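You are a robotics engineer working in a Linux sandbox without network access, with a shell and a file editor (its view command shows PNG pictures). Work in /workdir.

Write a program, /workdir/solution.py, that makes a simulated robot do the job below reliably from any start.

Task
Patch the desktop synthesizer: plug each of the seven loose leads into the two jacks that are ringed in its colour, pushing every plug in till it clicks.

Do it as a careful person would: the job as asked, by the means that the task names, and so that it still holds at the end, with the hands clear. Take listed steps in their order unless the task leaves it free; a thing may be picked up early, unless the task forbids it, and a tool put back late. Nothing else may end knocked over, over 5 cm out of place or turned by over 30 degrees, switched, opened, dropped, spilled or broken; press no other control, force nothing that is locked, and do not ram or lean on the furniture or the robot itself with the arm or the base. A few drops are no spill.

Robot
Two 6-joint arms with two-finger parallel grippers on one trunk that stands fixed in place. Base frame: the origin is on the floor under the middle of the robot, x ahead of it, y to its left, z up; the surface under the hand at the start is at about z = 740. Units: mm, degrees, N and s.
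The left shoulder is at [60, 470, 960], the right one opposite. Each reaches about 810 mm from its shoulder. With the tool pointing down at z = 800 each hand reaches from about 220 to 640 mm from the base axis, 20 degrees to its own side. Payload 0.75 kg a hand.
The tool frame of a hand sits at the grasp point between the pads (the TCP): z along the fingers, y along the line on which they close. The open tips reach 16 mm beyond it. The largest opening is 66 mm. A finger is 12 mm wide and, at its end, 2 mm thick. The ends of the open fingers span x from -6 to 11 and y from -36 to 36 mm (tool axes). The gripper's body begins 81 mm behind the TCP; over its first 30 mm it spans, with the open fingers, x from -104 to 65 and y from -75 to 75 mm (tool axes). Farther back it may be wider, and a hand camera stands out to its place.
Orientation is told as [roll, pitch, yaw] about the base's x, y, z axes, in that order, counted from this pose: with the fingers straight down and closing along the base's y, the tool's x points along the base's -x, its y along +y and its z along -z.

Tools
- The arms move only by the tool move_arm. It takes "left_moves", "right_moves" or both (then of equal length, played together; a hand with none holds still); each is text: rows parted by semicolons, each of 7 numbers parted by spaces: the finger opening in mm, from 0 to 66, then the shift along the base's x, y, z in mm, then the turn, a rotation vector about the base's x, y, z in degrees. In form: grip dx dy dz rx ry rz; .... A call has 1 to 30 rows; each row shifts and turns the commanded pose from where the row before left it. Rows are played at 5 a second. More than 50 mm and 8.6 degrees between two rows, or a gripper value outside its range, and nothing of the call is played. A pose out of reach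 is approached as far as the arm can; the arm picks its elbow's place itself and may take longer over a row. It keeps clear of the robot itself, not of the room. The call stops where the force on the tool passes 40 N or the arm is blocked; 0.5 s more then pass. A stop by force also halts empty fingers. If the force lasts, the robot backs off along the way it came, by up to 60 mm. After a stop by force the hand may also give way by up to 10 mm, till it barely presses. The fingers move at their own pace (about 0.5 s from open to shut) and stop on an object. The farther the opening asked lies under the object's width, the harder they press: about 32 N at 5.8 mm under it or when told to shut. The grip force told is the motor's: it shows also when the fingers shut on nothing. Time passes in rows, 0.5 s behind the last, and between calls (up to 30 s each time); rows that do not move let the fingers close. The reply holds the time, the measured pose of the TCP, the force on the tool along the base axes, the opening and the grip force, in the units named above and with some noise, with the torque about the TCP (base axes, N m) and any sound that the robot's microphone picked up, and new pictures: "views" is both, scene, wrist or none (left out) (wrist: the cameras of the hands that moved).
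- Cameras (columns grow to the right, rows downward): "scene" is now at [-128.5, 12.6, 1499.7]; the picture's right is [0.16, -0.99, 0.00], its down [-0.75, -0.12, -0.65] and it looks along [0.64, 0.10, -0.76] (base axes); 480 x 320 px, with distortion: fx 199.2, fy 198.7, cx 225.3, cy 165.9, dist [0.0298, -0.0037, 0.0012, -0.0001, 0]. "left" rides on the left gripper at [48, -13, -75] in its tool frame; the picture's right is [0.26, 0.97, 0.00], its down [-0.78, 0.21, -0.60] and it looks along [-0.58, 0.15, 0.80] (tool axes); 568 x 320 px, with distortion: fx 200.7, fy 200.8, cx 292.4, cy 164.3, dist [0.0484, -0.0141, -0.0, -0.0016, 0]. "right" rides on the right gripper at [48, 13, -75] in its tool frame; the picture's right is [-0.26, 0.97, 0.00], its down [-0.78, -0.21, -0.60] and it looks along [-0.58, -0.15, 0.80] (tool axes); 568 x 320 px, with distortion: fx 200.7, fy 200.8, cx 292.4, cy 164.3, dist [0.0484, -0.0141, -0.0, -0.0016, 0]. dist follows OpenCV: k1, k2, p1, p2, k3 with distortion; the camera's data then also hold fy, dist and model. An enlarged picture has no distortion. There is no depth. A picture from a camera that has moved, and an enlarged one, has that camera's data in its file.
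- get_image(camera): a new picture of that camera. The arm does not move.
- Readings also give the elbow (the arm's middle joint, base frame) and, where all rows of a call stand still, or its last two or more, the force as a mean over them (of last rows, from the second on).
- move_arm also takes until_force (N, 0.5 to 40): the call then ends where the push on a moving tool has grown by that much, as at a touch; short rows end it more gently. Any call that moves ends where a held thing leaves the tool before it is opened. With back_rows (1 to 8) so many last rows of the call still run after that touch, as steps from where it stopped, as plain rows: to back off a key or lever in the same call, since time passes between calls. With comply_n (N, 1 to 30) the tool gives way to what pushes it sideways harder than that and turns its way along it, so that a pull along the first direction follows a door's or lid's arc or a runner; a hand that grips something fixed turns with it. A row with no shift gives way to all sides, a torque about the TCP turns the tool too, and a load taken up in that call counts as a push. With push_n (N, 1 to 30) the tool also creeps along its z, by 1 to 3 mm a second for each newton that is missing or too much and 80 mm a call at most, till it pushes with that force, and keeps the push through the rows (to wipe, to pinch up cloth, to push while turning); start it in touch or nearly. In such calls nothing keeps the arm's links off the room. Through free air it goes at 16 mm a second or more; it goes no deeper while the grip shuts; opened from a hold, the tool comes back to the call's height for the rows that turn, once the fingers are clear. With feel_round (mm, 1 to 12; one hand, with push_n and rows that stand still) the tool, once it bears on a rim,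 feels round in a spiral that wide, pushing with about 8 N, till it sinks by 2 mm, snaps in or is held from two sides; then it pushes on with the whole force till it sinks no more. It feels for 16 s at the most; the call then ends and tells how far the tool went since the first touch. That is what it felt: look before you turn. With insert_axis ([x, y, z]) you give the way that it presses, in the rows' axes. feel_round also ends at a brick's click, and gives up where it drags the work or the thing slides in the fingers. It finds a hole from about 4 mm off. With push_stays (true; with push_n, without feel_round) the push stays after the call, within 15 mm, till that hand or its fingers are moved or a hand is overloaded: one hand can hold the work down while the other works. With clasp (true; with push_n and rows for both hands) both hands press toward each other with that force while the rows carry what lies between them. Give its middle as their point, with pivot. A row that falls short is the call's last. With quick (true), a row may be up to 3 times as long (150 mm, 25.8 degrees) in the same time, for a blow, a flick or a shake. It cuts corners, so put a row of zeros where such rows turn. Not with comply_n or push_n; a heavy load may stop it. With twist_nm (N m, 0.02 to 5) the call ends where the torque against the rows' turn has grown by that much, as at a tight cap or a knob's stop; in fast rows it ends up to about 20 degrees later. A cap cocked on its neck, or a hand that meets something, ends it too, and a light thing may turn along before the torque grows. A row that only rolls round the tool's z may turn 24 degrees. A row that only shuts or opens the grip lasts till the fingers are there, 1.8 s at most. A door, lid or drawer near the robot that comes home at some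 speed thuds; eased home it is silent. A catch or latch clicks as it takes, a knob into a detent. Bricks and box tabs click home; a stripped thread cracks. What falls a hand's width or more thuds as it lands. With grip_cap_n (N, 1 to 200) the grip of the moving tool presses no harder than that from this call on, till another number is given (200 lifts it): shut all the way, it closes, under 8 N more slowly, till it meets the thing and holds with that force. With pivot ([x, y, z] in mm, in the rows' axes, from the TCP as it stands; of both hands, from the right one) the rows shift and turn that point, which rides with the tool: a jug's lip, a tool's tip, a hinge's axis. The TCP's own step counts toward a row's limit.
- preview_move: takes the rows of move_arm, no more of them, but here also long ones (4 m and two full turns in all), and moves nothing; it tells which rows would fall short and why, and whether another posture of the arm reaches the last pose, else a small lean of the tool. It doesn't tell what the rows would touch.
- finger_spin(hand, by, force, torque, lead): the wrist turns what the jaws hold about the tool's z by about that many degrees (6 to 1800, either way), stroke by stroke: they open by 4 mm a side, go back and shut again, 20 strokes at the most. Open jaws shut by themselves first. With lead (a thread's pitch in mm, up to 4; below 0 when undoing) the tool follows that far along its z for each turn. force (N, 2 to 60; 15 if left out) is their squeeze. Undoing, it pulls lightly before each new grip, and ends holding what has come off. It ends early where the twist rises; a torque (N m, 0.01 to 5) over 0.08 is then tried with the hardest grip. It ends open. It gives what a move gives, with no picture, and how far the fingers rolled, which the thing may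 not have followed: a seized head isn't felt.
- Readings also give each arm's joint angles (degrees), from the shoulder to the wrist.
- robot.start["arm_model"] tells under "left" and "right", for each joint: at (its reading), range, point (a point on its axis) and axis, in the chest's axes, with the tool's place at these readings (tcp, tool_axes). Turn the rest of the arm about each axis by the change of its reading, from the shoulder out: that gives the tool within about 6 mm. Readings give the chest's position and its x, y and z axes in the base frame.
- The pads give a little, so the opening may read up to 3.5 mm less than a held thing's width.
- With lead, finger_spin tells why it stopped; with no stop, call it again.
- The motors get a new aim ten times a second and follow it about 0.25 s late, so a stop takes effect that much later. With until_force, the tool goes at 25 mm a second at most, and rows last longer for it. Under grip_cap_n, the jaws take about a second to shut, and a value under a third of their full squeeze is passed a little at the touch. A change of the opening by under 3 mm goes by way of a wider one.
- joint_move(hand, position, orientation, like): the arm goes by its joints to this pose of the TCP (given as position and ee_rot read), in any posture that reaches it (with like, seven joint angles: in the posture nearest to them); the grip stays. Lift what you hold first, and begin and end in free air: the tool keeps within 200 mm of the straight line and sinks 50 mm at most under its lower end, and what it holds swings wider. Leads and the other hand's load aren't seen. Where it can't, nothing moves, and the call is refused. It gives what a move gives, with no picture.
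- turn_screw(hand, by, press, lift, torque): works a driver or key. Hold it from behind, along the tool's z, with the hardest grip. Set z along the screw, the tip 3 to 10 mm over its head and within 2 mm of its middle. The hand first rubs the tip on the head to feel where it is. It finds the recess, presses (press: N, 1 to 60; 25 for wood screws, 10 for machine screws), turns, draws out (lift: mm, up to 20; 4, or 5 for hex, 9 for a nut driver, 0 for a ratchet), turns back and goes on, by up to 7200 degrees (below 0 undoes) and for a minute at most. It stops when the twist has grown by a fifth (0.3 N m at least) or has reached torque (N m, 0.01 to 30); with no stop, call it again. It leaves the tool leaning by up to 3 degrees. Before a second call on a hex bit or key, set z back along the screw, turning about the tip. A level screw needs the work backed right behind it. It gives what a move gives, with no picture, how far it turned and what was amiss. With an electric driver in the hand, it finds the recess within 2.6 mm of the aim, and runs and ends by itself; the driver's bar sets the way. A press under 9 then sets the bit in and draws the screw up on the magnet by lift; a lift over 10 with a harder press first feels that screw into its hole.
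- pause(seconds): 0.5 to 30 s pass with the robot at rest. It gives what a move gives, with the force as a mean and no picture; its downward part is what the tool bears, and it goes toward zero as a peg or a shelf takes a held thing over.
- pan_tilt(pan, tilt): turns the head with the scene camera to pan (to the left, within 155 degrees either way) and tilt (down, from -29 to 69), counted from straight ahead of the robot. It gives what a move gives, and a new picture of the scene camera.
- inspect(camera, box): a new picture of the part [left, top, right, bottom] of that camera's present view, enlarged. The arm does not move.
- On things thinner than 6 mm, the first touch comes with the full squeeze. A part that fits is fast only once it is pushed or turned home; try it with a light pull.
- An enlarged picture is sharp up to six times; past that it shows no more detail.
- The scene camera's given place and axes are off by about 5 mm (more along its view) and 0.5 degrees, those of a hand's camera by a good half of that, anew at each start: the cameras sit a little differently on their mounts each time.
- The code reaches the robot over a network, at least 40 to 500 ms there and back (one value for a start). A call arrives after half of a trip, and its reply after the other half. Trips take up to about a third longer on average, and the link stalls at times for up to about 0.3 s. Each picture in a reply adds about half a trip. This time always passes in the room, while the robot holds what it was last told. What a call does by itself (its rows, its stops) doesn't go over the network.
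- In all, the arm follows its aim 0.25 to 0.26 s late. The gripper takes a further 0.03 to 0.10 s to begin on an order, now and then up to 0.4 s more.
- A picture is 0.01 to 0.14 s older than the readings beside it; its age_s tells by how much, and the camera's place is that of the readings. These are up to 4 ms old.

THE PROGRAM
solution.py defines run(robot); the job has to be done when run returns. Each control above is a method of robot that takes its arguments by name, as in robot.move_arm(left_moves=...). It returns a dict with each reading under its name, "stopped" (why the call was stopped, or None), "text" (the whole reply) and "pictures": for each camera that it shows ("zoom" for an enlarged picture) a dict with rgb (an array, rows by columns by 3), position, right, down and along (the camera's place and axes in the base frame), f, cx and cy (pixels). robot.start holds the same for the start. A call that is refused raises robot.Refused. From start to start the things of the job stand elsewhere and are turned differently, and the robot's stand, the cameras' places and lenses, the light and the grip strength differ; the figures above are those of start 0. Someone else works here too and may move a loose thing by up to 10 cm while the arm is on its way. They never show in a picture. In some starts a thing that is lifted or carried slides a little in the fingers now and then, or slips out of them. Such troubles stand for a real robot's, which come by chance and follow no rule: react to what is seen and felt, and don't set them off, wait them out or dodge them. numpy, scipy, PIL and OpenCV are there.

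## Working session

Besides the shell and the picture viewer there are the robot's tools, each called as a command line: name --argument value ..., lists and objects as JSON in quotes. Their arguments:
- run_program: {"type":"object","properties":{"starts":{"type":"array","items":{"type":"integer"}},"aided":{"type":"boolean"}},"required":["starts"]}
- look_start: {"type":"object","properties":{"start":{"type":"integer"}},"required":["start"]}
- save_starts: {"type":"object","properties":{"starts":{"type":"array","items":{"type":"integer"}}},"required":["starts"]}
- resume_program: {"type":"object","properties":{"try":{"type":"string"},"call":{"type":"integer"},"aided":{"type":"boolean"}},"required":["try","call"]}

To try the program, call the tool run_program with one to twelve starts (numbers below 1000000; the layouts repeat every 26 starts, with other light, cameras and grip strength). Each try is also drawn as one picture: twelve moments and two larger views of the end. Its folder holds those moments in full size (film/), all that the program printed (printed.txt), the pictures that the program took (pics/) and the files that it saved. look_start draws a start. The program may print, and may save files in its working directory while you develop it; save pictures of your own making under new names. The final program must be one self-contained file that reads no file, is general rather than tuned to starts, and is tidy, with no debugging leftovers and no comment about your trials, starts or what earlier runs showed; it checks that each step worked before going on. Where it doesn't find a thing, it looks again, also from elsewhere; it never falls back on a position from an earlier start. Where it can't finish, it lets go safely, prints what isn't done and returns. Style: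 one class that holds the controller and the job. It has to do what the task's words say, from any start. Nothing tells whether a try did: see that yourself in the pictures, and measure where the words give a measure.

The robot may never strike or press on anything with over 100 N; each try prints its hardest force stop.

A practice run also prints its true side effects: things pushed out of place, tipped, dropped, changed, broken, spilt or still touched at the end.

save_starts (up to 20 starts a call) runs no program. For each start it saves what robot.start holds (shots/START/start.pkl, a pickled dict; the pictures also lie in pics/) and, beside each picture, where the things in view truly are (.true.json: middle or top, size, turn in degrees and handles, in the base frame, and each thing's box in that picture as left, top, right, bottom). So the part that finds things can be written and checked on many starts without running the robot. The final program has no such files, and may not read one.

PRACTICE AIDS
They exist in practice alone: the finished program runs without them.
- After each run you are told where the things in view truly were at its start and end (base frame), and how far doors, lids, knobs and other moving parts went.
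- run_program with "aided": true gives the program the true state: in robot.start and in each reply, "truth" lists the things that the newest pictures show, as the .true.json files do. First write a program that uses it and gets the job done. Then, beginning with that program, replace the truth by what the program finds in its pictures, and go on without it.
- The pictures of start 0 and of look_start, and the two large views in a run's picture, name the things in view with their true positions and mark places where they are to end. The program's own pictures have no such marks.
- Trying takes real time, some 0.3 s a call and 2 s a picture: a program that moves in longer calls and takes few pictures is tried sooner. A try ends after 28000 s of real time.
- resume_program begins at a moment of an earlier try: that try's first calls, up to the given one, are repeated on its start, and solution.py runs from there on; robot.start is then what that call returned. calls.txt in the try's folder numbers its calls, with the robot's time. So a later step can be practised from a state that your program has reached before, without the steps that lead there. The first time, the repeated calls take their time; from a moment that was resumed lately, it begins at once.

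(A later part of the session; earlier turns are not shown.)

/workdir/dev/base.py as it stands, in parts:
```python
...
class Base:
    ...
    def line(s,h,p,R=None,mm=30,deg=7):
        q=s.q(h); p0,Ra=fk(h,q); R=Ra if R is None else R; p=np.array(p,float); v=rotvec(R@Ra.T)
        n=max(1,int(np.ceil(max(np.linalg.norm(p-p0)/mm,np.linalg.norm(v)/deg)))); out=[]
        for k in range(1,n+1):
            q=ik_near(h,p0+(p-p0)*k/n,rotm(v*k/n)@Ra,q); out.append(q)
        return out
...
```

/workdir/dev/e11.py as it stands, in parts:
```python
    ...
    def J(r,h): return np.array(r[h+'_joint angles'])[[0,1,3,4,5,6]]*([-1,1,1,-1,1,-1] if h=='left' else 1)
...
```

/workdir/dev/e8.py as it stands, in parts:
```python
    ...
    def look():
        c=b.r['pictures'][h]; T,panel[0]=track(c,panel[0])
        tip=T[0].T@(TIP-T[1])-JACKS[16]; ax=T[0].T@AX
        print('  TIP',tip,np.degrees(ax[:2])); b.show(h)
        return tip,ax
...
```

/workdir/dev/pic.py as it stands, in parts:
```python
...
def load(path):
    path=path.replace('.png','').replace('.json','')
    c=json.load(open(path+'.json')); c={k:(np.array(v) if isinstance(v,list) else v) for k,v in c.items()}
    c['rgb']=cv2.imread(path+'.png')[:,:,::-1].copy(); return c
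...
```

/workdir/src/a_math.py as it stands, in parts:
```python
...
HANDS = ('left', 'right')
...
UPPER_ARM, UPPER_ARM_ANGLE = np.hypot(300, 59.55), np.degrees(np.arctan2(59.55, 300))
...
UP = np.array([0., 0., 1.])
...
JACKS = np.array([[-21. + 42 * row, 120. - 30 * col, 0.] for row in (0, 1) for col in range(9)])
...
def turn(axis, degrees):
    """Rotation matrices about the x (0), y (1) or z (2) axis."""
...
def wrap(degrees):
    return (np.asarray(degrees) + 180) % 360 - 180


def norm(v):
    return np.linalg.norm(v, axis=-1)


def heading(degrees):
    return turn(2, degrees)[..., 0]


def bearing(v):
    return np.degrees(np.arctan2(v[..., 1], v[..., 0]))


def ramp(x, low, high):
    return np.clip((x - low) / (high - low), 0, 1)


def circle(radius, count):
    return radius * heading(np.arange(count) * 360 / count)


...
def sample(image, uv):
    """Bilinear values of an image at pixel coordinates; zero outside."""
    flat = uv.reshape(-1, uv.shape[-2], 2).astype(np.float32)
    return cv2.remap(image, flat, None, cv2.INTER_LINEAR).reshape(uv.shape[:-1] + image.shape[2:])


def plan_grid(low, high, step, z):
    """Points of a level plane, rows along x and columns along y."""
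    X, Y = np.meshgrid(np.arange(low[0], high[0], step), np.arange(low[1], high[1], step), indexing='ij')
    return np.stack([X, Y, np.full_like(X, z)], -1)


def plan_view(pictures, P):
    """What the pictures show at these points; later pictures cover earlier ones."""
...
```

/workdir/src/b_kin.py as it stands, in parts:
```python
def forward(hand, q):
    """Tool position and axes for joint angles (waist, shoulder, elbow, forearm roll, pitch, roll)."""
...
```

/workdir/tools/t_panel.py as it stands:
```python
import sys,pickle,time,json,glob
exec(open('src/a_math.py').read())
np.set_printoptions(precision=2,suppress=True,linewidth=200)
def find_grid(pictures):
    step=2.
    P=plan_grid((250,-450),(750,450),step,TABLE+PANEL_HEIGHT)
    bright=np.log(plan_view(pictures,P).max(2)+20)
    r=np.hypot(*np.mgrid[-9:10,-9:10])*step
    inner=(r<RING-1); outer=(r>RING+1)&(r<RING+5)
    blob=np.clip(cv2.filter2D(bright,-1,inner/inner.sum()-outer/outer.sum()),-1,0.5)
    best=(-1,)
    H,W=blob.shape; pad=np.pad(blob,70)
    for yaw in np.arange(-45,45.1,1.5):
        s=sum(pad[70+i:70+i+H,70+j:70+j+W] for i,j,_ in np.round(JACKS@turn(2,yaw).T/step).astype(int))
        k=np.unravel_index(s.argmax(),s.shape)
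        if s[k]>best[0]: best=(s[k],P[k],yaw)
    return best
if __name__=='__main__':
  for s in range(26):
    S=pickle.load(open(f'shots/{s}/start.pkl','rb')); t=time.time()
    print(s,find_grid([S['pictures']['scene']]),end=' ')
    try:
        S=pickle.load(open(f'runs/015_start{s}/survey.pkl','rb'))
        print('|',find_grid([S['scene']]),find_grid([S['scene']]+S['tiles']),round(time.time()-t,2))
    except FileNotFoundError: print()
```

```bash
cd /workdir; cat > tools/t_sag.py <<'EOF'
import sys,pickle,glob
exec(open('src/a_math.py').read()); exec(open('src/b_kin.py').read())
np.set_printoptions(precision=2,suppress=True,linewidth=200)
def feats(h,q):
    a=np.radians(q); e=np.sin(a[1]+np.radians(UPPER_ARM_ANGLE)); fo=np.sin(a[1]+a[2])
    R=turn(2,q[0])@turn(1,q[1]+q[2]); Rw=R@turn(2,q[3]); z=forward(h,q)[1][:,2]; t=np.cross(z,-UP)
    return e,fo,t@R[:,1],t@R[:,2],t@Rw[:,1]
for f in glob.glob('runs/017*/cal.pkl'):
  DD=pickle.load(open(f,'rb')); print(f)
  for hh in HANDS:
    D=[d for d in DD if d[0]==hh]
    for j,cols in enumerate([[],[0,1,2],[1,2],[3],[4],[]]):
        A=[];y=[]
        for h,n,qc,q,mv,e in D:
            if n=='m' and abs(mv[j])>0.4:
                F=feats(h,q); A.append([np.sign(mv[j])]+[F[c] for c in cols]); y.append(qc[j]-q[j])
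        A=np.array(A);y=np.array(y); o=least_squares(lambda x:np.r_[A@x-y,x*0.03],np.zeros(A.shape[1]),loss='soft_l1',f_scale=0.1)
        print(hh,j,len(y),o.x.round(3),'res',np.percentile(np.abs(o.fun),[50,80,95]))
DD=pickle.load(open('runs/017_start2/cal.pkl','rb'))
for h,n,qc,q,mv,e in DD[:24]: print(n,q.round(0),'lag',qc-q,'mv',mv,e)
EOF
python3 tools/t_sag.py
```

```text
runs/017_start2/cal.pkl
left 0 4 [0.33] res [0.06 0.1  0.18]
left 1 23 [ 0.56 -0.08 -0.94 -0.36] res [0.06 0.17 0.27]
left 2 25 [ 0.47 -0.63 -0.04] res [0.1  0.29 0.49]
left 3 19 [-0.12 -0.83] res [0.17 0.3  0.47]
left 4 23 [ 0.06 -0.49] res [0.13 0.29 0.49]
left 5 24 [0.08] res [0.17 0.28 0.38]
right 0 10 [0.39] res [0.08 0.12 0.14]
right 1 27 [ 0.61 -0.38 -0.87 -0.1 ] res [0.06 0.13 0.25]
right 2 26 [ 0.39 -0.52 -0.14] res [0.13 0.3  0.35]
right 3 19 [ 0.04 -1.23] res [0.14 0.25 0.36]
right 4 29 [ 0.07 -0.3 ] res [0.1  0.26 0.36]
right 5 24 [0.26] res [0.2  0.37 0.58]
runs/017_start6/cal.pkl
left 0 10 [0.22] res [0.06 0.1  0.18]
left 1 26 [ 0.51 -0.17 -0.84 -0.4 ] res [0.04 0.16 0.26]
left 2 26 [ 0.43 -0.79  0.11] res [0.13 0.32 0.48]
left 3 16 [ 0.01 -1.42] res [0.17 0.3  0.4 ]
left 4 25 [ 0.12 -0.12] res [0.13 0.28 0.35]
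left 5 18 [0.29] res [0.2  0.32 0.45]
right 0 10 [0.37] res [0.09 0.18 0.2 ]
right 1 23 [ 0.55 -0.39 -0.75 -0.23] res [0.05 0.25 0.3 ]
right 2 27 [ 0.4  -0.71  0.02] res [0.08 0.23 0.31]
right 3 20 [-0.06 -0.66] res [0.13 0.26 0.34]
right 4 32 [ 0.06 -0.36] res [0.12 0.21 0.31]
right 5 25 [0.15] res [0.13 0.24 0.33]
j [ -36.   19.   95.  -27.   45. -126.] lag [-0.36 -0.42 -1.01  0.15 -0.27 -0.94] mv [-0.  0.  0. -0.  0. -0.] 0
m [ -36.   24.   99.  -32.   38. -120.] lag [-0.1  -0.26 -0.16 -0.29 -0.14  0.26] mv [ 0.1  4.3  3.8 -4.4 -7.   5.9] [-0.48  1.21 -0.14]
m [ -36.   24.  103.  -36.   34. -114.] lag [ 0.36 -0.34 -0.17  0.05  0.01 -0.03] mv [ 0.2  0.7  4.7 -4.4 -4.4  5.5] [-0.3   0.19 -0.5 ]
m [ -36.   24.  105.  -38.   32. -112.] lag [-0.42 -0.19 -0.26  0.25  0.   -0.38] mv [ 0.   0.2  1.5 -1.9 -1.5  2.2] [-0.01  1.21  0.24]
m [ -35.   25.  105.  -39.   32. -111.] lag [ 0.29 -0.32 -0.15  0.15 -0.02 -0.21] mv [ 0.2  0.4  0.3 -1.  -0.5  1.3] [-0.5   0.1   0.08]
m [ -35.   25.  105.  -40.   32. -110.] lag [ 0.36 -1.67 -0.06  0.05 -0.04 -0.14] mv [ 0.2 -0.1  0.3 -0.4  0.2  0.7] [-1.41 -0.67 -1.18]
j [-34.  37.  60.  -5.  80.  48.] lag [ 0.24 -0.51 -0.99 -0.15 -0.07  0.71] mv [-0.  0.  0. -0.  0.  0.] 0
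m [-34.  39.  65.  -5.  72.  49.] lag [ 0.   -0.45 -0.08 -0.43 -0.36  0.48] mv [ 0.   2.3  5.8  0.1 -7.7  0.4] [-0.36  0.97 -0.45]
m [-34.  46.  58.  -5.  73.  49.] lag [ 0.18 -0.26 -1.66 -0.13  0.39 -0.19] mv [ 0.3  6.9 -7.2  0.   0.8  0.4] [-2.08  2.16 -3.34]
m [-34.  46.  61.  -5.  72.  50.] lag [ 0.21 -2.19  0.34 -0.12 -0.57  0.03] mv [ 0.4 -0.1  2.5 -0.1 -1.7  0.6] [-0.31  1.56 -3.78]
m [-34.  47.  61.  -5.  71.  50.] lag [ 0.33 -0.18 -1.12 -0.06  0.14 -0.03] mv [ 0.2  0.4  0.  -0.1 -0.5  0.4] [-0.14 -0.3   0.63]
m [-34.  47.  61.  -5.  71.  50.] lag [ 0.28 -0.39 -0.77 -0.15 -0.13  0.1 ] mv [0. 0. 0. 0. 0. 0.] [0.66 0.17 0.2 ]
j [ -63.   33.   74.  -17.   51. -142.] lag [-0.24 -1.95 -0.32 -0.26  0.08 -0.39] mv [-0.  0.  0. -0.  0. -0.] 0
m [ -63.   36.   78.  -20.   44. -140.] lag [ 0.   -0.51 -0.08 -0.09 -0.15  0.39] mv [ 0.   3.7  3.9 -2.2 -7.   2.9] [-0.44  0.51 -1.65]
m [ -62.   37.   81.  -22.   40. -137.] lag [ 0.36 -0.56  0.1  -0.04 -0.23  0.28] mv [ 0.4  1.1  3.5 -2.1 -4.   2.8] [-1.02 -0.21 -1.55]
m [ -62.   38.   82.  -22.   40. -136.] lag [-0.44 -0.72  0.37  0.01 -0.71 -0.07] mv [ 0.   0.8  0.5 -0.7 -0.7  0.8] [ 0.87  0.34 -1.78]
m [ -62.   39.   81.  -22.   40. -136.] lag [-0.47 -0.57 -0.83  0.   -0.33 -0.2 ] mv [ 0.   1.1 -0.8  0.2  0.1 -0.1] [ 0.79  1.92 -2.16]
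m [ -62.   39.   81.  -22.   40. -135.] lag [ 0.27 -1.93  0.06 -0.06 -0.32 -0.1 ] mv [ 0.2  0.   0.5 -0.3  0.   0.6] [-0.56  0.76 -2.67]
j [-71.  36.  72.  27.  47. 132.] lag [-0.42 -2.11 -1.01  0.02 -0.05  0.48] mv [-0.  0.  0.  0.  0.  0.] 0
m [-71.  40.  75.  31.  41. 127.] lag [ 0.1  -0.43 -0.19 -0.13 -0.24 -0.1 ] mv [-0.1  3.9  3.4  3.8 -6.1 -4.9] [-0.31  0.71 -0.92]
m [-71.  43.  76.  32.  38. 126.] lag [ 0.39 -0.5  -1.12  0.19 -0.23 -0.15] mv [ 0.5  3.   0.2  1.4 -2.5 -1.5] [-1.65  2.24 -3.48]
m [-71.  43.  78.  33.  37. 124.] lag [ 0.33 -1.7  -0.02  0.24 -0.2  -0.17] mv [ 0.1 -0.1  2.1  1.2 -1.6 -1.5] [-0.15  0.24 -0.85]
m [-71.  43.  79.  34.  36. 123.] lag [-0.43 -0.44 -0.41 -0.41  0.28  0.11] mv [-0.1  0.1  1.2  1.3 -1.  -1.3] [ 1.05  1.48 -2.46]
m [-71.  43.  79.  35.  36. 123.] lag [-0.31 -0.58 -0.22 -0.05  0.18 -0.03] mv [ 0.   0.2  0.2  0.2 -0.3 -0.1] [-0.77 -0.09 -2.43]
```

```bash
cd /workdir; cat > tools/t_col.py <<'EOF'
import sys,pickle,glob
exec(open('tools/t_panel.py').read().split("if __name__")[0])
RINGS=['red','green',None,'blue',None,'green','purple',None,'white',None,'yellow','red','orange','yellow','blue','orange','purple','white']
for s in (0,3,5,14,18):
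    S=pickle.load(open(f'runs/015_start{s}/survey.pkl','rb')); pics=[S['scene']]+S['tiles']
    _,c,yaw=find_grid(pics); J=c+JACKS@turn(2,yaw).T
    col=np.median(plan_view(pics,J[:,None]+circle(8.5,24)),1)
    wood=np.median(plan_view(pics,plan_grid((c[0]-130,c[1]-400),(c[0]+50,c[1]+400),4.,740)).reshape(-1,3),0)
    print(s,'wood',wood,'dark',col[2])
    for k in ('red','orange','yellow','green','blue','purple','white'):
        pl=[np.median(plan_view(pics,np.array(t['centre'])+plan_grid((-3,-3),(3.1,3.1),1.,0)).reshape(-1,3),0) for t in S['truth'] if t['name']==k+' jack plug']
        print('  ',k,np.mean([col[i] for i in range(18) if RINGS[i]==k],0).round(0),*pl)
EOF
python3 tools/t_col.py; ls runs/012_start0/pics | grep png | tr '\n' ' '
```

```text
0 wood [152. 111.  51.] dark [37.  36.  33.5]
   red [158.  40.  31.] [132.  90.  36.] [121.  82.  32.]
   orange [187.  92.  22.] [174.  84.  23.]
   yellow [190. 155.  22.] [185. 150.  24.] [181. 146.  23.]
   green [ 40. 118.  49.] [92. 67. 24.] [95. 69. 29.]
   blue [ 39.  71. 137.] [ 34.  52. 101.] [36. 51. 93.]
   purple [ 99.  55. 122.] [91. 63. 38.] [90. 64. 40.]
   white [190. 181. 160.]
3 wood [159. 120.  58.] dark [39. 40. 40.]
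   red [169.  45.  37.] [135.  37.  29.] [129.  34.  26.]
   orange [190. 100.  29.]
   yellow [200. 172.  30.] [181. 150.  37.] [205. 171.  38.]
   green [ 40. 132.  58.] [ 38. 103.  46.] [ 39. 103.  43.]
   blue [ 40.  77. 159.] [ 45.  76. 153.] [ 44.  77. 157.]
   purple [104.  58. 142.] [95. 55. 69.] [45. 27. 35.]
   white [186. 185. 175.]
5 wood [173. 124.  61.] dark [51. 49. 49.]
   red [183.  53.  46.] [138. 111.  89.] [119. 101.  85.]
   orange [220. 114.  38.]
   yellow [214. 184.  38.] [127.  89.  28.] [120.  84.  25.]
   green [ 54. 147.  67.] [111.  78.  36.] [114.  82.  37.]
   blue [ 53.  90. 173.] [158. 116.  62.] [172. 124.  65.]
   purple [123.  69. 157.] [100.  62.  94.] [105.  60. 129.]
   white [228. 216. 199.]
14 wood [174. 127.  54.] dark [51.  48.  42.5]
   red [186.  55.  44.] [102.  57.  24.] [100.  58.  23.]
   orange [205. 110.  36.]
   yellow [214. 179.  40.] [208. 164.  24.] [186. 146.  21.]
   green [ 53. 139.  57.] [47. 97. 40.] [48. 90. 36.]
   blue [ 52.  84. 150.] [ 68.  78. 120.] [61. 73. 95.]
   purple [120.  66. 136.] [102.  55. 114.] [104.  57. 117.]
   white [175. 168. 147.]
18 wood [145. 108.  54.] dark [38.  38.  36.5]
   red [150.  40.  34.] [87. 30. 21.] [102.  42.  23.]
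   orange [174.  92.  30.]
   yellow [168. 149.  28.] [172. 139.  21.] [173. 140.  21.]
   green [ 40. 118.  51.] [47. 94. 47.] [ 46. 115.  53.]
   blue [ 41.  72. 142.] [ 38.  62. 126.] [ 34.  56. 115.]
   purple [ 99.  55. 128.] [ 90.  50. 108.] [ 85.  47. 101.]
   white [186. 180. 164.]
051_left.png 051_scene.png 052_left.png 053_left.png 054_left.png 055_left.png 056_left.png 058_zoom.png 059_left.png 060_left.png 061_right.png 062_zoom.png 063_left.png 065_left.png 066_left.png 067_right.png 068_zoom.png 069_left.png 071_left.png 072_left.png 073_right.png 074_zoom.png 075_left.png 077_left.png 077_scene.png 078_right.png 079_zoom.png 080_scene.png 081_zoom.png 
```

```bash
cd /workdir; cat > src/c_see.py <<'EOF'


def unit(v):
    return v / np.maximum(norm(v), 1e-6)[..., None]


def tint_angle(rgb, reference):
    return np.degrees(np.arccos(np.clip(unit(rgb) @ unit(reference).T, -1, 1)))


def table_colour(rgb, guess):
    """The commonest colour near the guess."""
    flat = rgb.reshape(-1, 3)[::7].astype(float)
    for tolerance in (8, 5, 4):
        near = flat[(tint_angle(flat, guess) < tolerance) & (norm(flat) > 0.4 * norm(guess))]
        if len(near) > len(flat) / 20:
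            guess = np.median(near, 0)
    return guess


def colour_map(rgb, palette, name):
    """How surely each pixel has the named colour rather than another one of the palette."""
    wood = table_colour(rgb, palette['table'])
    cast = wood / palette['table']
    names = list(palette)
    rgb = cv2.GaussianBlur(rgb.astype(np.float32), (0, 0), 0.7)
    angles = tint_angle(rgb, np.array([palette[k] * cast for k in names], np.float32))
    own, others = angles[..., names.index(name)], np.delete(angles, names.index(name), -1).min(-1)
    light = norm(rgb) / norm(palette[name] * cast)
    least = 0.45 if name == 'white' else 0.15
    return (ramp(others - own, -3, 3) * ramp(own, 22, 15) * ramp(light, least - 0.08, least + 0.08)).astype(np.float32)


def patch(along, across):
    return np.array([[a, b, 0.] for a in along for b in across])


def plug_likeness(look, centres, yaws):
    """Scores lying plugs: a thick body with free sides, a cable at one end and none beyond the pin."""
    def at(along, across):
        return look(centres[:, None] + patch(along, across) @ np.swapaxes(turn(2, yaws), -1, -2))

    length = (-10, -5, 0, 5, 10)
    body = at(length, (-3, 0, 3)).mean(1)
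    flanks = at(length, (-9, 9)).mean(1)
    neck = at((-15, -18, -21), (0,)).mean(1) - at((-19, -22), (-6.5, 6.5)).mean(1)
    nose = at((18, 21), (-4.5, 4.5)).mean(1) + at((19, 24, 31, 35), (0,)).mean(1) / 2
    cable = at((-25, -29, -33, -37), np.arange(-7.5, 8, 1.5)).reshape(len(centres), 4, -1)
    return (2 * (body - flanks) + neck - nose + cable.max(2).mean(1) - cable.mean((1, 2))) / 3.6


def find_plugs(view, P, palette, name):
    """Lying plugs of one colour in a 1 mm plan view: (score, middle of the body, heading of the pin), best first."""
    colour = colour_map(view, palette, name)
    thick = cv2.GaussianBlur(colour, (0, 0), 3)
    thick *= thick - 1.2 * cv2.GaussianBlur(colour, (0, 0), 9) > 0.1
    seeds = P[::2, ::2][thick[::2, ::2] > 0.5]
    if not len(seeds):
        return []
    seeds = seeds[::len(seeds) // 1500 + 1]
    centres, yaws = np.repeat(seeds, 30, 0), np.tile(np.arange(30) * 12., len(seeds))
    scores = np.concatenate([plug_likeness(lambda Q: sample(colour, (Q - P[0, 0])[..., 1::-1]), centres[k:k + 9000], yaws[k:k + 9000])
                             for k in range(0, len(yaws), 9000)])
    found = []
    while scores.max() > 0.3 and len(found) < 6:
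        k = scores.argmax()
        found.append((scores[k], centres[k], yaws[k]))
        scores[norm(centres - centres[k]) < 11] = 0
    return found
EOF
cat > tools/t_det.py <<'EOF'
import sys,pickle,glob,time
exec(open('tools/t_panel.py').read().split("if __name__")[0]); exec(open('src/c_see.py').read())
RINGS=['red','green',None,'blue',None,'green','purple',None,'white',None,'yellow','red','orange','yellow','blue','orange','purple','white']
ims=[]
for s in (0,3,4,5,7,9,11,14,18,22):
    S=pickle.load(open(f'runs/015_start{s}/survey.pkl','rb')); pics=[S['scene']]+S['tiles']
    _,c,yaw=find_grid(pics); J=c+JACKS@turn(2,yaw).T
    col=np.median(plan_view(pics,J[:,None]+circle(8.5,24)),1)
    pal={k:np.mean([col[i] for i in range(18) if RINGS[i]==k],0) for k in set(RINGS)-{None}}
    pal['table']=np.median(plan_view(pics,plan_grid((c[0]-130,c[1]-400),(c[0]+50,c[1]+400),4.,740)).reshape(-1,3),0)
    t=time.time(); P=plan_grid((200,-720),(680,580),1.,745); V=plan_view(pics,P); im=V[:,:,::-1].astype(np.uint8).copy()
    print(s,end=': ')
    for k in ('red','orange','yellow','green','blue','purple','white'):
        F=find_plugs(V,P,pal,k); print(k[0],[round(float(f[0]),2) for f in F],end=' ')
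        for f in F:
            a=(f[1]-P[0,0])[1::-1]; b=a+30*heading(f[2])[1::-1]
            cv2.line(im,tuple(a.astype(int).tolist()),tuple(b.astype(int).tolist()),(255,255,0) if f[0]>.6 else (255,0,255),1)
    print(round(time.time()-t,1)); ims.append(im[::-1,::-1])
cv2.imwrite('tmp/a.png',np.vstack([ims[i] for i in map(int,sys.argv[1:])]))
EOF
python3 tools/t_det.py 2 4 5
```

```text
0: r [1.05, 1.05, 0.72, 0.61, 0.6, 0.6] o [0.84, 0.83, 0.82, 0.79, 0.78, 0.77] y [0.83, 0.81, 0.78, 0.76, 0.75, 0.75] g [1.06, 1.06, 0.77, 0.76, 0.75, 0.74] b [1.06, 1.06, 0.71, 0.69, 0.69, 0.68] p [1.07, 1.06, 0.8, 0.79, 0.76, 0.67] w [1.02, 0.98, 0.78, 0.75, 0.74, 0.74] 1.5
3: r [1.06, 1.05, 0.77, 0.73, 0.71, 0.7] o [0.88, 0.84, 0.82, 0.81, 0.8, 0.78] y [1.0, 0.93, 0.82, 0.78, 0.78, 0.78] g [1.07, 1.06, 0.8, 0.78, 0.74, 0.74] b [1.05, 1.03, 0.82, 0.78, 0.78, 0.78] p [1.06, 1.06, 0.82, 0.82, 0.78, 0.71] w [1.02, 0.99, 0.83, 0.83, 0.82, 0.78] 1.4
4: r [1.05, 1.05, 0.77, 0.76, 0.74, 0.67] o [1.03, 0.97, 0.88, 0.78, 0.77, 0.77] y [1.03, 1.02, 0.84, 0.78, 0.77, 0.77] g [1.07, 1.06, 0.79, 0.78, 0.77, 0.76] b [1.07, 1.06, 0.73, 0.71, 0.49, 0.45] p [1.07, 1.06, 0.86, 0.8, 0.76, 0.65] w [1.0, 0.99, 0.93, 0.83, 0.81, 0.8] 1.4
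5: r [1.05, 1.04, 0.7, 0.65, 0.65, 0.61] o [1.0, 0.99, 0.82, 0.79, 0.78, 0.77] y [1.02, 1.02, 0.8, 0.78, 0.77, 0.75] g [1.06, 1.05, 0.8, 0.79, 0.76, 0.74] b [1.07, 1.06, 0.72, 0.7, 0.67, 0.65] p [1.06, 1.06, 0.77, 0.76, 0.75, 0.73] w [1.02, 1.01, 0.81, 0.81, 0.78, 0.76] 1.3
7: r [1.05, 1.05, 0.77, 0.73, 0.72, 0.69] o [1.0, 0.99, 0.83, 0.79, 0.79, 0.77] y [1.02, 1.02, 0.86, 0.82, 0.8, 0.78] g [1.06, 1.06, 0.8, 0.78, 0.77, 0.73] b [1.04, 1.01, 0.78, 0.69, 0.68, 0.55] p [1.05, 1.05, 0.77, 0.74, 0.68, 0.61] w [1.02, 1.01, 0.78, 0.77, 0.77, 0.76] 1.3
9: r [1.06, 1.06, 0.69, 0.67, 0.65, 0.65] o [0.96, 0.96, 0.9, 0.86, 0.86, 0.82] y [0.99, 0.98, 0.84, 0.79, 0.74, 0.74] g [1.07, 1.06, 0.83, 0.81, 0.79, 0.78] b [1.07, 1.07, 0.87, 0.81, 0.75, 0.74] p [1.06, 1.06, 0.84, 0.8, 0.7, 0.67] w [1.02, 1.02, 0.88, 0.76, 0.75, 0.75] 1.4
11: r [1.05, 1.05, 0.75, 0.72, 0.7, 0.69] o [1.03, 1.02, 0.77, 0.74, 0.73, 0.72] y [1.03, 1.02, 0.82, 0.77, 0.77, 0.76] g [1.06, 1.06, 0.8, 0.78, 0.78, 0.77] b [1.07, 1.06, 0.85, 0.79, 0.76, 0.75] p [1.06, 1.06, 0.81, 0.79, 0.75, 0.71] w [1.05, 1.03, 0.86, 0.78, 0.77, 0.75] 1.4
14: r [1.02, 1.01, 0.64, 0.61, 0.6, 0.58] o [0.95, 0.89, 0.77, 0.76, 0.75, 0.74] y [0.97, 0.97, 0.78, 0.77, 0.75, 0.74] g [1.06, 1.06, 0.77, 0.75, 0.74, 0.72] b [1.06, 1.06, 0.79, 0.72, 0.54, 0.44] p [1.06, 1.06, 0.82, 0.8, 0.8, 0.79] w [0.98, 0.96, 0.91, 0.85, 0.84, 0.74] 1.4
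18: r [1.07, 1.06, 0.82, 0.81, 0.74, 0.63] o [0.83, 0.83, 0.78, 0.77, 0.77, 0.75] y [1.01, 0.98, 0.86, 0.78, 0.74, 0.69] g [1.05, 1.05, 0.83, 0.79, 0.77, 0.77] b [1.07, 1.07, 0.91, 0.79, 0.79, 0.73] p [1.06, 1.06, 0.85, 0.77, 0.77, 0.7] w [0.98, 0.98, 0.95, 0.82, 0.77, 0.76] 1.4
22: r [1.06, 1.05, 0.72, 0.67, 0.56, 0.53] o [0.86, 0.86, 0.81, 0.8, 0.79, 0.79] y [0.9, 0.82, 0.8, 0.8, 0.77, 0.76] g [1.06, 1.06, 0.8, 0.79, 0.77, 0.77] b [1.06, 1.05, 0.73, 0.7, 0.69, 0.66] p [1.05, 1.05, 0.8, 0.75, 0.7, 0.65] w [1.0, 1.0, 0.82, 0.8, 0.79, 0.78] 1.4
```

View /workdir/tmp/a.png

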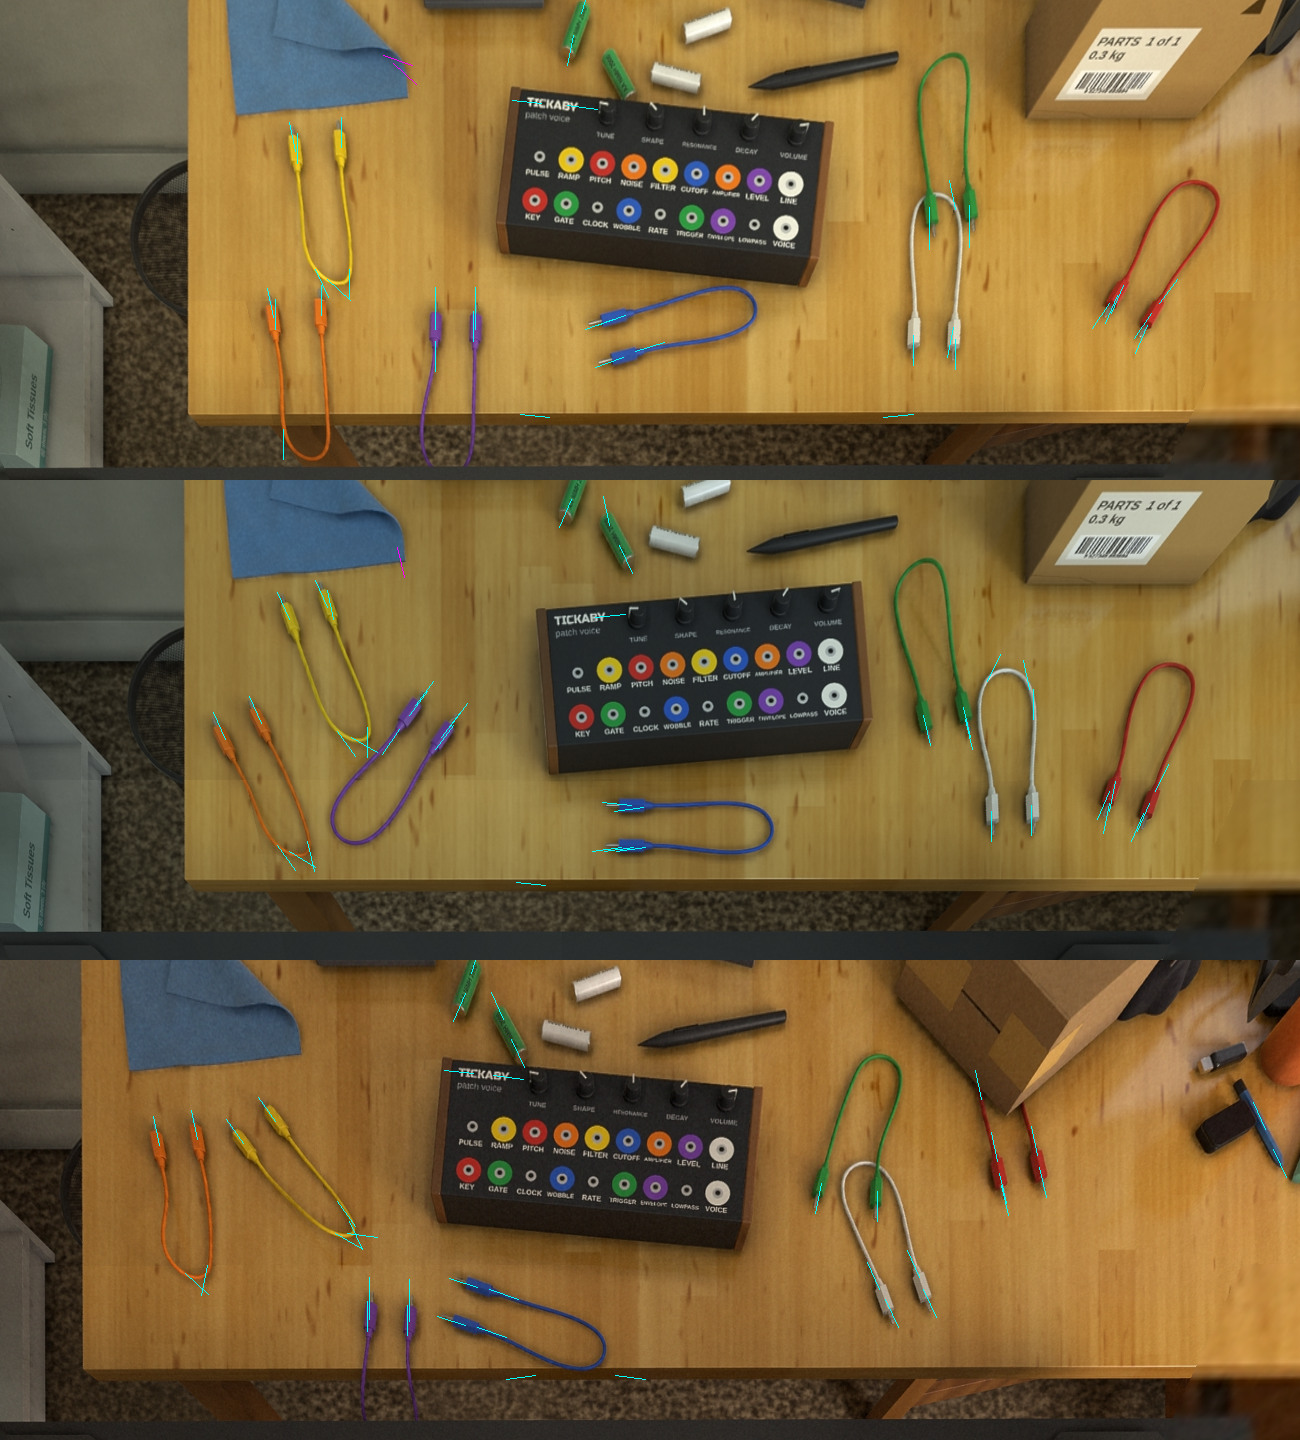

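```bash
cd /workdir; cat > tools/t_map.py <<'EOF'
import sys,pickle,glob,time
exec(open('tools/t_panel.py').read().split("if __name__")[0]); exec(open('src/c_see.py').read())
RINGS=['red','green',None,'blue',None,'green','purple',None,'white',None,'yellow','red','orange','yellow','blue','orange','purple','white']
ims=[]
for s in (0,18,22):
    S=pickle.load(open(f'runs/015_start{s}/survey.pkl','rb')); pics=[S['scene']]+S['tiles']
    _,c,yaw=find_grid(pics); J=c+JACKS@turn(2,yaw).T
    col=np.median(plan_view(pics,J[:,None]+circle(8.5,24)),1)
    pal={k:np.mean([col[i] for i in range(18) if RINGS[i]==k],0) for k in set(RINGS)-{None}}
    pal['table']=np.median(plan_view(pics,plan_grid((c[0]-130,c[1]-400),(c[0]+50,c[1]+400),4.,740)).reshape(-1,3),0)
    P=plan_grid((200,-720),(680,580),1.,745); V=plan_view(pics,P)
    r=[V[:,:,::-1]]+[np.repeat(colour_map(V,pal,k)[...,None],3,2)*255 for k in ('orange','yellow')]
    ims.append(np.hstack([x[60:380,900:1260][::-1,::-1] for x in r]))
cv2.imwrite('tmp/a.png',np.vstack(ims))
EOF
python3 tools/t_map.py
```

```text
[ WARN:0@2.116] global loadsave.cpp:1063 imwrite_ Unsupported depth image for selected encoder is fallbacked to CV_8U.
```

View /workdir/tmp/a.png

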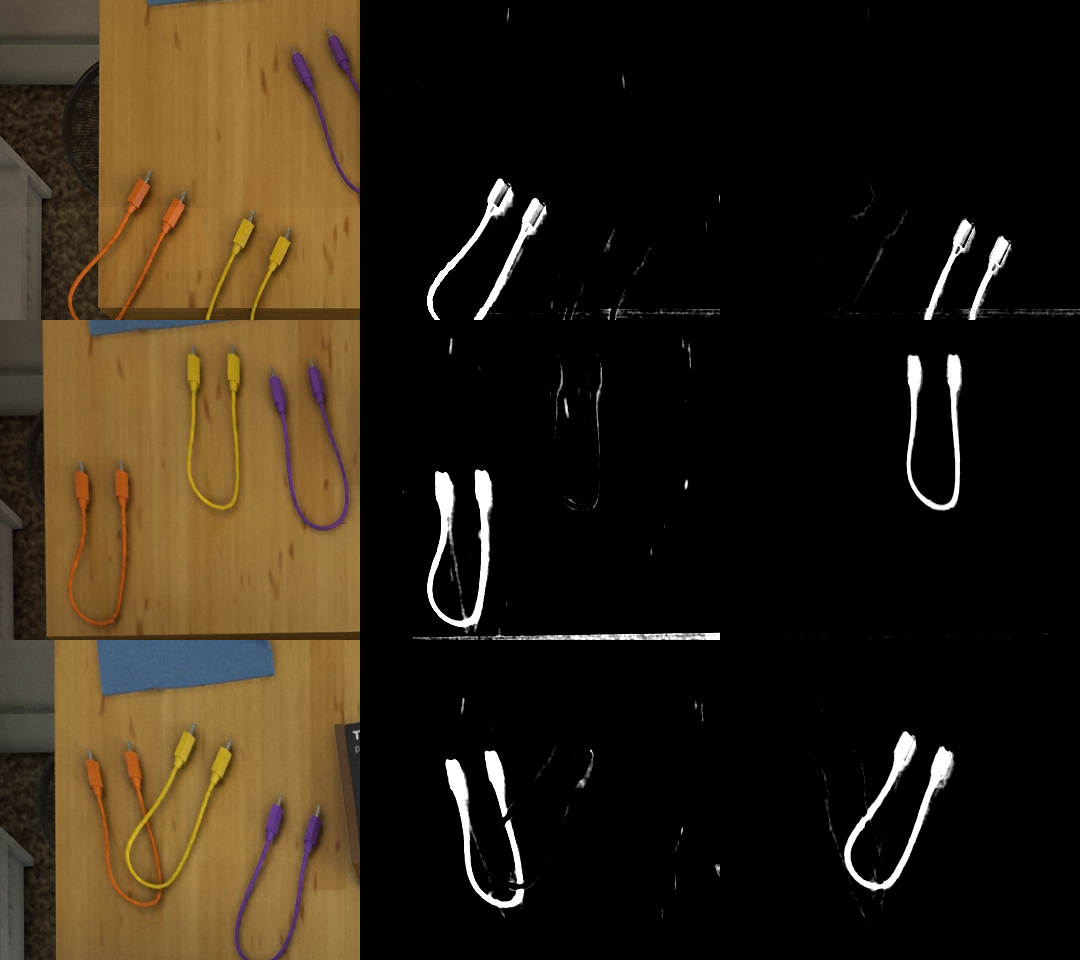

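```bash
cd /workdir; cat > src/c_see.py <<'EOF'


def unit(v):
    return v / np.maximum(norm(v), 1e-6)[..., None]


def hsv(rgb):
    rgb = np.asarray(rgb, np.float32)
    out = cv2.cvtColor(rgb.reshape(-1, 1, 3), cv2.COLOR_RGB2HSV).reshape(rgb.shape)
    return out[..., 0], out[..., 1], out[..., 2]


def table_colour(rgb, guess):
    """The commonest colour near the guess."""
    flat = rgb.reshape(-1, 3)[::7].astype(float)
    for tolerance in (8, 5, 4):
        near = flat[(unit(flat) @ unit(guess) > np.cos(np.radians(tolerance))) & (norm(flat) > 0.4 * norm(guess))]
        if len(near) > len(flat) / 20:
            guess = np.median(near, 0)
    return guess


def colour_maps(rgb, palette, names, cast=1.):
    """For each name, how surely each pixel has that colour rather than another one of the palette."""
    hue, saturation, value = hsv(cv2.GaussianBlur(rgb.astype(np.float32), (0, 0), 0.7))
    known = {name: hsv(colour * cast) for name, colour in palette.items()}
    maps = []
    for name in names:
        h, s, v = known[name]
        if name == 'white':
            wood = known['table'][1]
            maps.append(ramp(saturation, 0.3 * s + 0.7 * wood, 0.65 * s + 0.35 * wood) * ramp(value / v, 0.38, 0.52))
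            continue
        gaps = np.array([(other[0] - h) % 360 for key, other in known.items() if key not in (name, 'white')])
        offset = wrap(hue - h)
        share = np.where(offset > 0, offset / min(gaps.min(), 55), -offset / min(360 - gaps.max(), 55))
        maps.append(ramp(share, 0.62, 0.32) * ramp(saturation / s, 0.35, 0.55) * ramp(value / v, 0.08, 0.16))
    return [m.astype(np.float32) for m in maps]


def lead_map(rgb, palette, name):
    """The map of one lead's colour in a view of the table, whose tint gives the colour cast."""
    return colour_maps(rgb, palette, [name], table_colour(rgb, palette['table']) / palette['table'])[0]


def patch(along, across):
    return np.array([[a, b, 0.] for a in along for b in across])


def plug_likeness(look, centres, yaws):
    """Scores lying plugs: a thick body with free sides, a cable at one end and none beyond the pin."""
    def at(along, across):
        return look(centres[:, None] + patch(along, across) @ np.swapaxes(turn(2, yaws), -1, -2))

    length = (-10, -5, 0, 5, 10)
    body = at(length, (-3.7, 0, 3.7)).mean(1) ** 2 * (1 - at(length, (-10, 10)).mean(1))
    neck = at((-15, -18, -21), (0,)).mean(1) * (1 - at((-19, -22), (-7, 7)).mean(1))
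    nose = (1 - at((19, 22), (-4.5, 4.5)).mean(1)) * (1 - 0.6 * at((20, 24, 31, 35), (0,)).mean(1))
    cable = at((-25, -29, -33, -37), np.arange(-9, 9.1, 1.5)).reshape(len(centres), 4, -1)
    cable = np.minimum(1.5 * (cable.max(2) - cable.mean(2)), 1).mean(1)
    return body * nose * (0.4 + 0.6 * neck) * (0.4 + 0.6 * cable)


def find_plugs(colour, P):
    """Lying plugs in a 1 mm plan view of one colour: (score, middle of the body, heading of the pin), best first."""
    thick = cv2.GaussianBlur(colour, (0, 0), 3)
    thick *= thick - cv2.GaussianBlur(colour, (0, 0), 9) > 0.2
    seeds = P[::2, ::2][thick[::2, ::2] > 0.6]
    if not len(seeds):
        return []
    seeds = seeds[::len(seeds) // 900 + 1]
    centres, yaws = np.repeat(seeds, 36, 0), np.tile(np.arange(36) * 10., len(seeds))
    scores = plug_likeness(lambda Q: sample(colour, (Q - P[0, 0])[..., 1::-1]), centres, yaws)
    found = []
    while scores.max() > 0.2:
        near = norm(centres - centres[scores.argmax()]) < 17
        weight = np.clip(scores - 0.85 * scores.max(), 0, None) * near * (abs(wrap(yaws - yaws[scores.argmax()])) < 45)
        found.append((scores.max(), weight @ centres / weight.sum(), bearing(weight @ heading(yaws))))
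        scores[near] = 0
    return found
EOF
sed -i 's/F=find_plugs(V,P,pal,k)/F=find_plugs(lead_map(V,pal,k),P)/; s/f\[0\]>.6/f[0]>.5/' tools/t_det.py; sed -i 's/colour_map(/lead_map(/' tools/t_map.py; python3 tools/t_det.py 2 4 5
```

```text
0: r [1.0, 1.0, 0.26] o [0.86, 0.86, 0.69, 0.62, 0.58, 0.54, 0.5, 0.45, 0.43, 0.41, 0.39, 0.34, 0.32, 0.32, 0.31, 0.3, 0.3, 0.28, 0.27, 0.27, 0.26, 0.26, 0.26, 0.26, 0.25, 0.25, 0.25, 0.25, 0.25, 0.25, 0.25, 0.24, 0.24, 0.23, 0.23, 0.21, 0.21, 0.2, 0.2] y [1.0, 1.0, 0.21] g [0.99, 0.9, 0.62, 0.56, 0.47, 0.34] b [1.0, 1.0, 0.29, 0.22, 0.21] p [0.78, 0.77, 0.24] w [0.97, 0.96, 0.42, 0.39, 0.39, 0.38, 0.35, 0.34, 0.32, 0.32, 0.31, 0.29, 0.27, 0.26, 0.24, 0.23, 0.23, 0.23, 0.22, 0.22, 0.2] 1.3
3: r [1.0, 1.0, 0.31, 0.25] o [0.76, 0.74, 0.71, 0.69, 0.65, 0.57, 0.47, 0.42, 0.36, 0.33, 0.33, 0.33, 0.31, 0.29, 0.28, 0.27, 0.27, 0.27, 0.26, 0.26, 0.25, 0.25, 0.25, 0.24, 0.24, 0.23, 0.23, 0.22, 0.22, 0.22, 0.22, 0.22, 0.21, 0.21] y [1.0, 1.0, 0.23, 0.23] g [1.0, 0.86, 0.65, 0.65, 0.46, 0.43] b [1.0, 0.97, 0.65, 0.42, 0.31, 0.3, 0.29, 0.23] p [1.0, 1.0] w [0.92, 0.89, 0.4, 0.38, 0.36, 0.34, 0.33, 0.3, 0.27, 0.27, 0.26, 0.25, 0.24, 0.23, 0.22] 1.3
4: r [1.0, 1.0] o [1.0, 0.86, 0.77, 0.71, 0.63, 0.63, 0.39, 0.36, 0.35, 0.32, 0.3, 0.26, 0.26, 0.25, 0.25, 0.25, 0.25, 0.25, 0.24, 0.24, 0.24, 0.23, 0.23, 0.22, 0.21, 0.21, 0.21, 0.21, 0.21] y [0.99, 0.95, 0.24, 0.21] g [0.9, 0.89, 0.57, 0.55, 0.54, 0.53] b [0.98, 0.95, 0.32, 0.31, 0.3, 0.2] p [1.0, 1.0] w [0.98, 0.9, 0.48, 0.44, 0.36, 0.34, 0.34, 0.32, 0.32, 0.32, 0.31, 0.31, 0.3, 0.29, 0.28, 0.27, 0.26, 0.25, 0.25, 0.24, 0.24, 0.24, 0.24, 0.23] 1.2
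5: r [1.0, 1.0, 0.2] o [1.0, 1.0, 0.79, 0.72, 0.58, 0.55, 0.4, 0.36, 0.33, 0.29, 0.28, 0.27, 0.27, 0.26, 0.26, 0.26, 0.25, 0.25, 0.24, 0.23, 0.21] y [0.99, 0.98, 0.23] g [0.96, 0.93, 0.62, 0.6, 0.57, 0.55] b [0.98, 0.95, 0.38, 0.36, 0.32, 0.31, 0.28, 0.24, 0.22] p [1.0, 1.0] w [0.71, 0.6, 0.43, 0.41, 0.38, 0.35, 0.35, 0.33, 0.33, 0.32, 0.31, 0.27, 0.27, 0.26, 0.26, 0.24, 0.24, 0.23, 0.23, 0.22] 1.1
7: r [1.0, 1.0, 0.22] o [0.96, 0.93, 0.71, 0.55, 0.52, 0.49, 0.47, 0.35, 0.34, 0.32, 0.3, 0.29, 0.28, 0.28, 0.27, 0.26, 0.23, 0.23, 0.22, 0.22, 0.22, 0.22, 0.22, 0.21, 0.21, 0.21, 0.21, 0.2, 0.2, 0.2, 0.2] y [1.0, 0.99, 0.28, 0.25] g [0.99, 0.98, 0.5, 0.49, 0.39, 0.25] b [1.0, 1.0, 0.32, 0.32, 0.29] p [0.99, 0.98, 0.25, 0.21] w [0.96, 0.96, 0.43, 0.37, 0.37, 0.35, 0.34, 0.34, 0.32, 0.32, 0.31, 0.29, 0.29, 0.28, 0.26, 0.25, 0.24, 0.23] 1.2
9: r [1.0, 1.0, 0.22] o [1.0, 0.99, 0.73, 0.66, 0.55, 0.48, 0.35, 0.31, 0.31, 0.3, 0.3, 0.29, 0.29, 0.29, 0.28, 0.28, 0.28, 0.27, 0.27, 0.26, 0.26, 0.25, 0.25, 0.25, 0.25, 0.25, 0.25, 0.24, 0.24, 0.24, 0.23, 0.22, 0.21, 0.21, 0.21, 0.2] y [0.9, 0.83, 0.28, 0.22] g [0.77, 0.7, 0.64, 0.63, 0.53, 0.51] b [1.0, 1.0, 0.44, 0.33, 0.31, 0.25, 0.21] p [0.85, 0.83] w [0.93, 0.82, 0.4, 0.36, 0.36, 0.35, 0.35, 0.33, 0.3, 0.26, 0.26, 0.25, 0.24, 0.22, 0.22, 0.21, 0.2] 1.1
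11: r [1.0, 1.0] o [0.99, 0.93, 0.72, 0.68, 0.63, 0.59, 0.37, 0.36, 0.35, 0.34, 0.29, 0.27, 0.27, 0.25, 0.25, 0.25, 0.24, 0.24, 0.24, 0.23, 0.22, 0.21] y [0.5, 0.47] g [1.0, 0.97, 0.62, 0.61, 0.52, 0.51, 0.3, 0.22] b [1.0, 1.0, 0.51, 0.49, 0.38, 0.31, 0.31, 0.31, 0.3, 0.29, 0.23] p [1.0, 0.94, 0.2] w [0.87, 0.79, 0.76, 0.41, 0.38, 0.38, 0.38, 0.37, 0.37, 0.36, 0.35, 0.29, 0.28, 0.28, 0.27, 0.27, 0.26, 0.25, 0.23, 0.22, 0.22] 1.1
14: r [1.0, 1.0] o [0.98, 0.98, 0.76, 0.52, 0.48, 0.48, 0.42, 0.31, 0.31, 0.31, 0.3, 0.3, 0.27, 0.27, 0.27, 0.26, 0.26, 0.25, 0.25, 0.25, 0.24, 0.23, 0.22, 0.22, 0.22, 0.22, 0.21] y [0.99, 0.99, 0.3, 0.27] g [0.99, 0.97, 0.41] b [1.0, 0.99, 0.25] p [0.91, 0.85, 0.23] w [0.95, 0.8, 0.64, 0.53, 0.37, 0.36, 0.33, 0.31, 0.31, 0.3, 0.3, 0.29, 0.29, 0.29, 0.29, 0.28, 0.28, 0.28, 0.27, 0.25, 0.25, 0.25, 0.24, 0.21, 0.21, 0.21] 1.1
18: r [1.0, 0.95, 0.21] o [0.71, 0.62, 0.61, 0.57, 0.55, 0.51, 0.44, 0.35, 0.32, 0.32, 0.31, 0.3, 0.3, 0.3, 0.29, 0.29, 0.28, 0.27, 0.27, 0.27, 0.26, 0.25, 0.25, 0.25, 0.24, 0.24, 0.24, 0.21, 0.21, 0.21, 0.2] y [0.74, 0.72] g [0.99, 0.87, 0.68, 0.6, 0.49, 0.49] b [1.0, 1.0, 0.55, 0.32, 0.3, 0.29, 0.26] p [0.98, 0.96, 0.26, 0.2] w [0.88, 0.84, 0.59, 0.37, 0.36, 0.35, 0.35, 0.34, 0.34, 0.31, 0.3, 0.29, 0.29, 0.28, 0.27, 0.25, 0.23, 0.21] 1.1
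22: r [1.0, 1.0, 0.21] o [0.97, 0.96, 0.76, 0.75, 0.55, 0.55, 0.4, 0.31, 0.3, 0.3, 0.3, 0.29, 0.26, 0.26, 0.26, 0.25, 0.25, 0.25, 0.25, 0.24, 0.23, 0.23] y [1.0, 1.0] g [0.98, 0.92, 0.64, 0.6, 0.56, 0.49] b [1.0, 1.0, 0.37, 0.31, 0.31, 0.3, 0.3, 0.26, 0.24, 0.21] p [0.97, 0.95, 0.25, 0.24] w [0.94, 0.84, 0.37, 0.35, 0.35, 0.35, 0.35, 0.35, 0.33, 0.32, 0.31, 0.3, 0.27, 0.26, 0.26, 0.25, 0.21] 1.1
```

```bash
cd /workdir; cat > tools/t_map.py <<'EOF'
import sys,pickle,glob,time
exec(open('tools/t_panel.py').read().split("if __name__")[0]); exec(open('src/c_see.py').read())
RINGS=['red','green',None,'blue',None,'green','purple',None,'white',None,'yellow','red','orange','yellow','blue','orange','purple','white']
ims=[]
for s,k,c0 in ((11,'yellow',(470,340)),(18,'yellow',(530,325)),(18,'orange',(420,440)),(3,'orange',(370,420)),(5,'white',(290,-360)),(0,'purple',(510,230)),(9,'green',(450,-280)),(11,'white',(330,-330))):
    S=pickle.load(open(f'runs/015_start{s}/survey.pkl','rb')); pics=[S['scene']]+S['tiles']
    _,c,yaw=find_grid(pics); J=c+JACKS@turn(2,yaw).T
    col=np.median(plan_view(pics,J[:,None]+circle(8.5,24)),1)
    pal={k:np.mean([col[i] for i in range(18) if RINGS[i]==k],0) for k in set(RINGS)-{None}}
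    pal['table']=np.median(plan_view(pics,plan_grid((c[0]-130,c[1]-400),(c[0]+50,c[1]+400),4.,740)).reshape(-1,3),0)
    P=plan_grid(np.array(c0)-60,np.array(c0)+60,1.,745); V=plan_view(pics,P)
    h,sa,v=hsv(cv2.GaussianBlur(V,(0,0),.7)); print(s,k,np.array(hsv(pal[k])),np.array(hsv(pal['table'])),np.median(h),np.median(sa),np.median(v))
    g=lambda a:np.repeat(np.clip(a,0,1)[...,None],3,2)*255
    r=[V[:,:,::-1],g(lead_map(V,pal,k)),g((h-15)/45),g(sa)]
    ims.append(cv2.resize(np.hstack([x[::-1,::-1] for x in r]).astype(np.uint8),None,fx=1.5,fy=1.5))
cv2.imwrite('tmp/a.png',np.hstack([np.vstack(ims[:4]),np.vstack(ims[4:])]))
EOF
python3 tools/t_map.py
```

```text
11 yellow [ 56.48   0.85 170.25] [ 38.71   0.63 148.  ] 38.678143 0.6305883 149.34618
18 yellow [ 51.87   0.83 168.25] [ 35.6    0.63 145.  ] 36.21611 0.6376095 144.22778
18 orange [ 26.03   0.83 173.75] [ 35.6    0.63 145.  ] 34.888214 0.6609799 140.31558
3 orange [ 26.4    0.85 189.5 ] [ 36.83   0.64 159.  ] 36.269386 0.64091706 157.28323
5 white [ 34.43   0.13 228.  ] [ 33.75   0.65 173.  ] 34.09769 0.65041745 156.89455
0 purple [279.55   0.55 121.5 ] [ 35.64   0.66 152.  ] 35.049103 0.66090226 140.38333
9 green [127.29   0.63 110.25] [ 33.12   0.66 146.  ] 34.378872 0.6372464 158.0981
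11 white [ 69.82   0.07 185.5 ] [ 38.71   0.63 148.  ] 38.90378 0.6072073 159.07568
```

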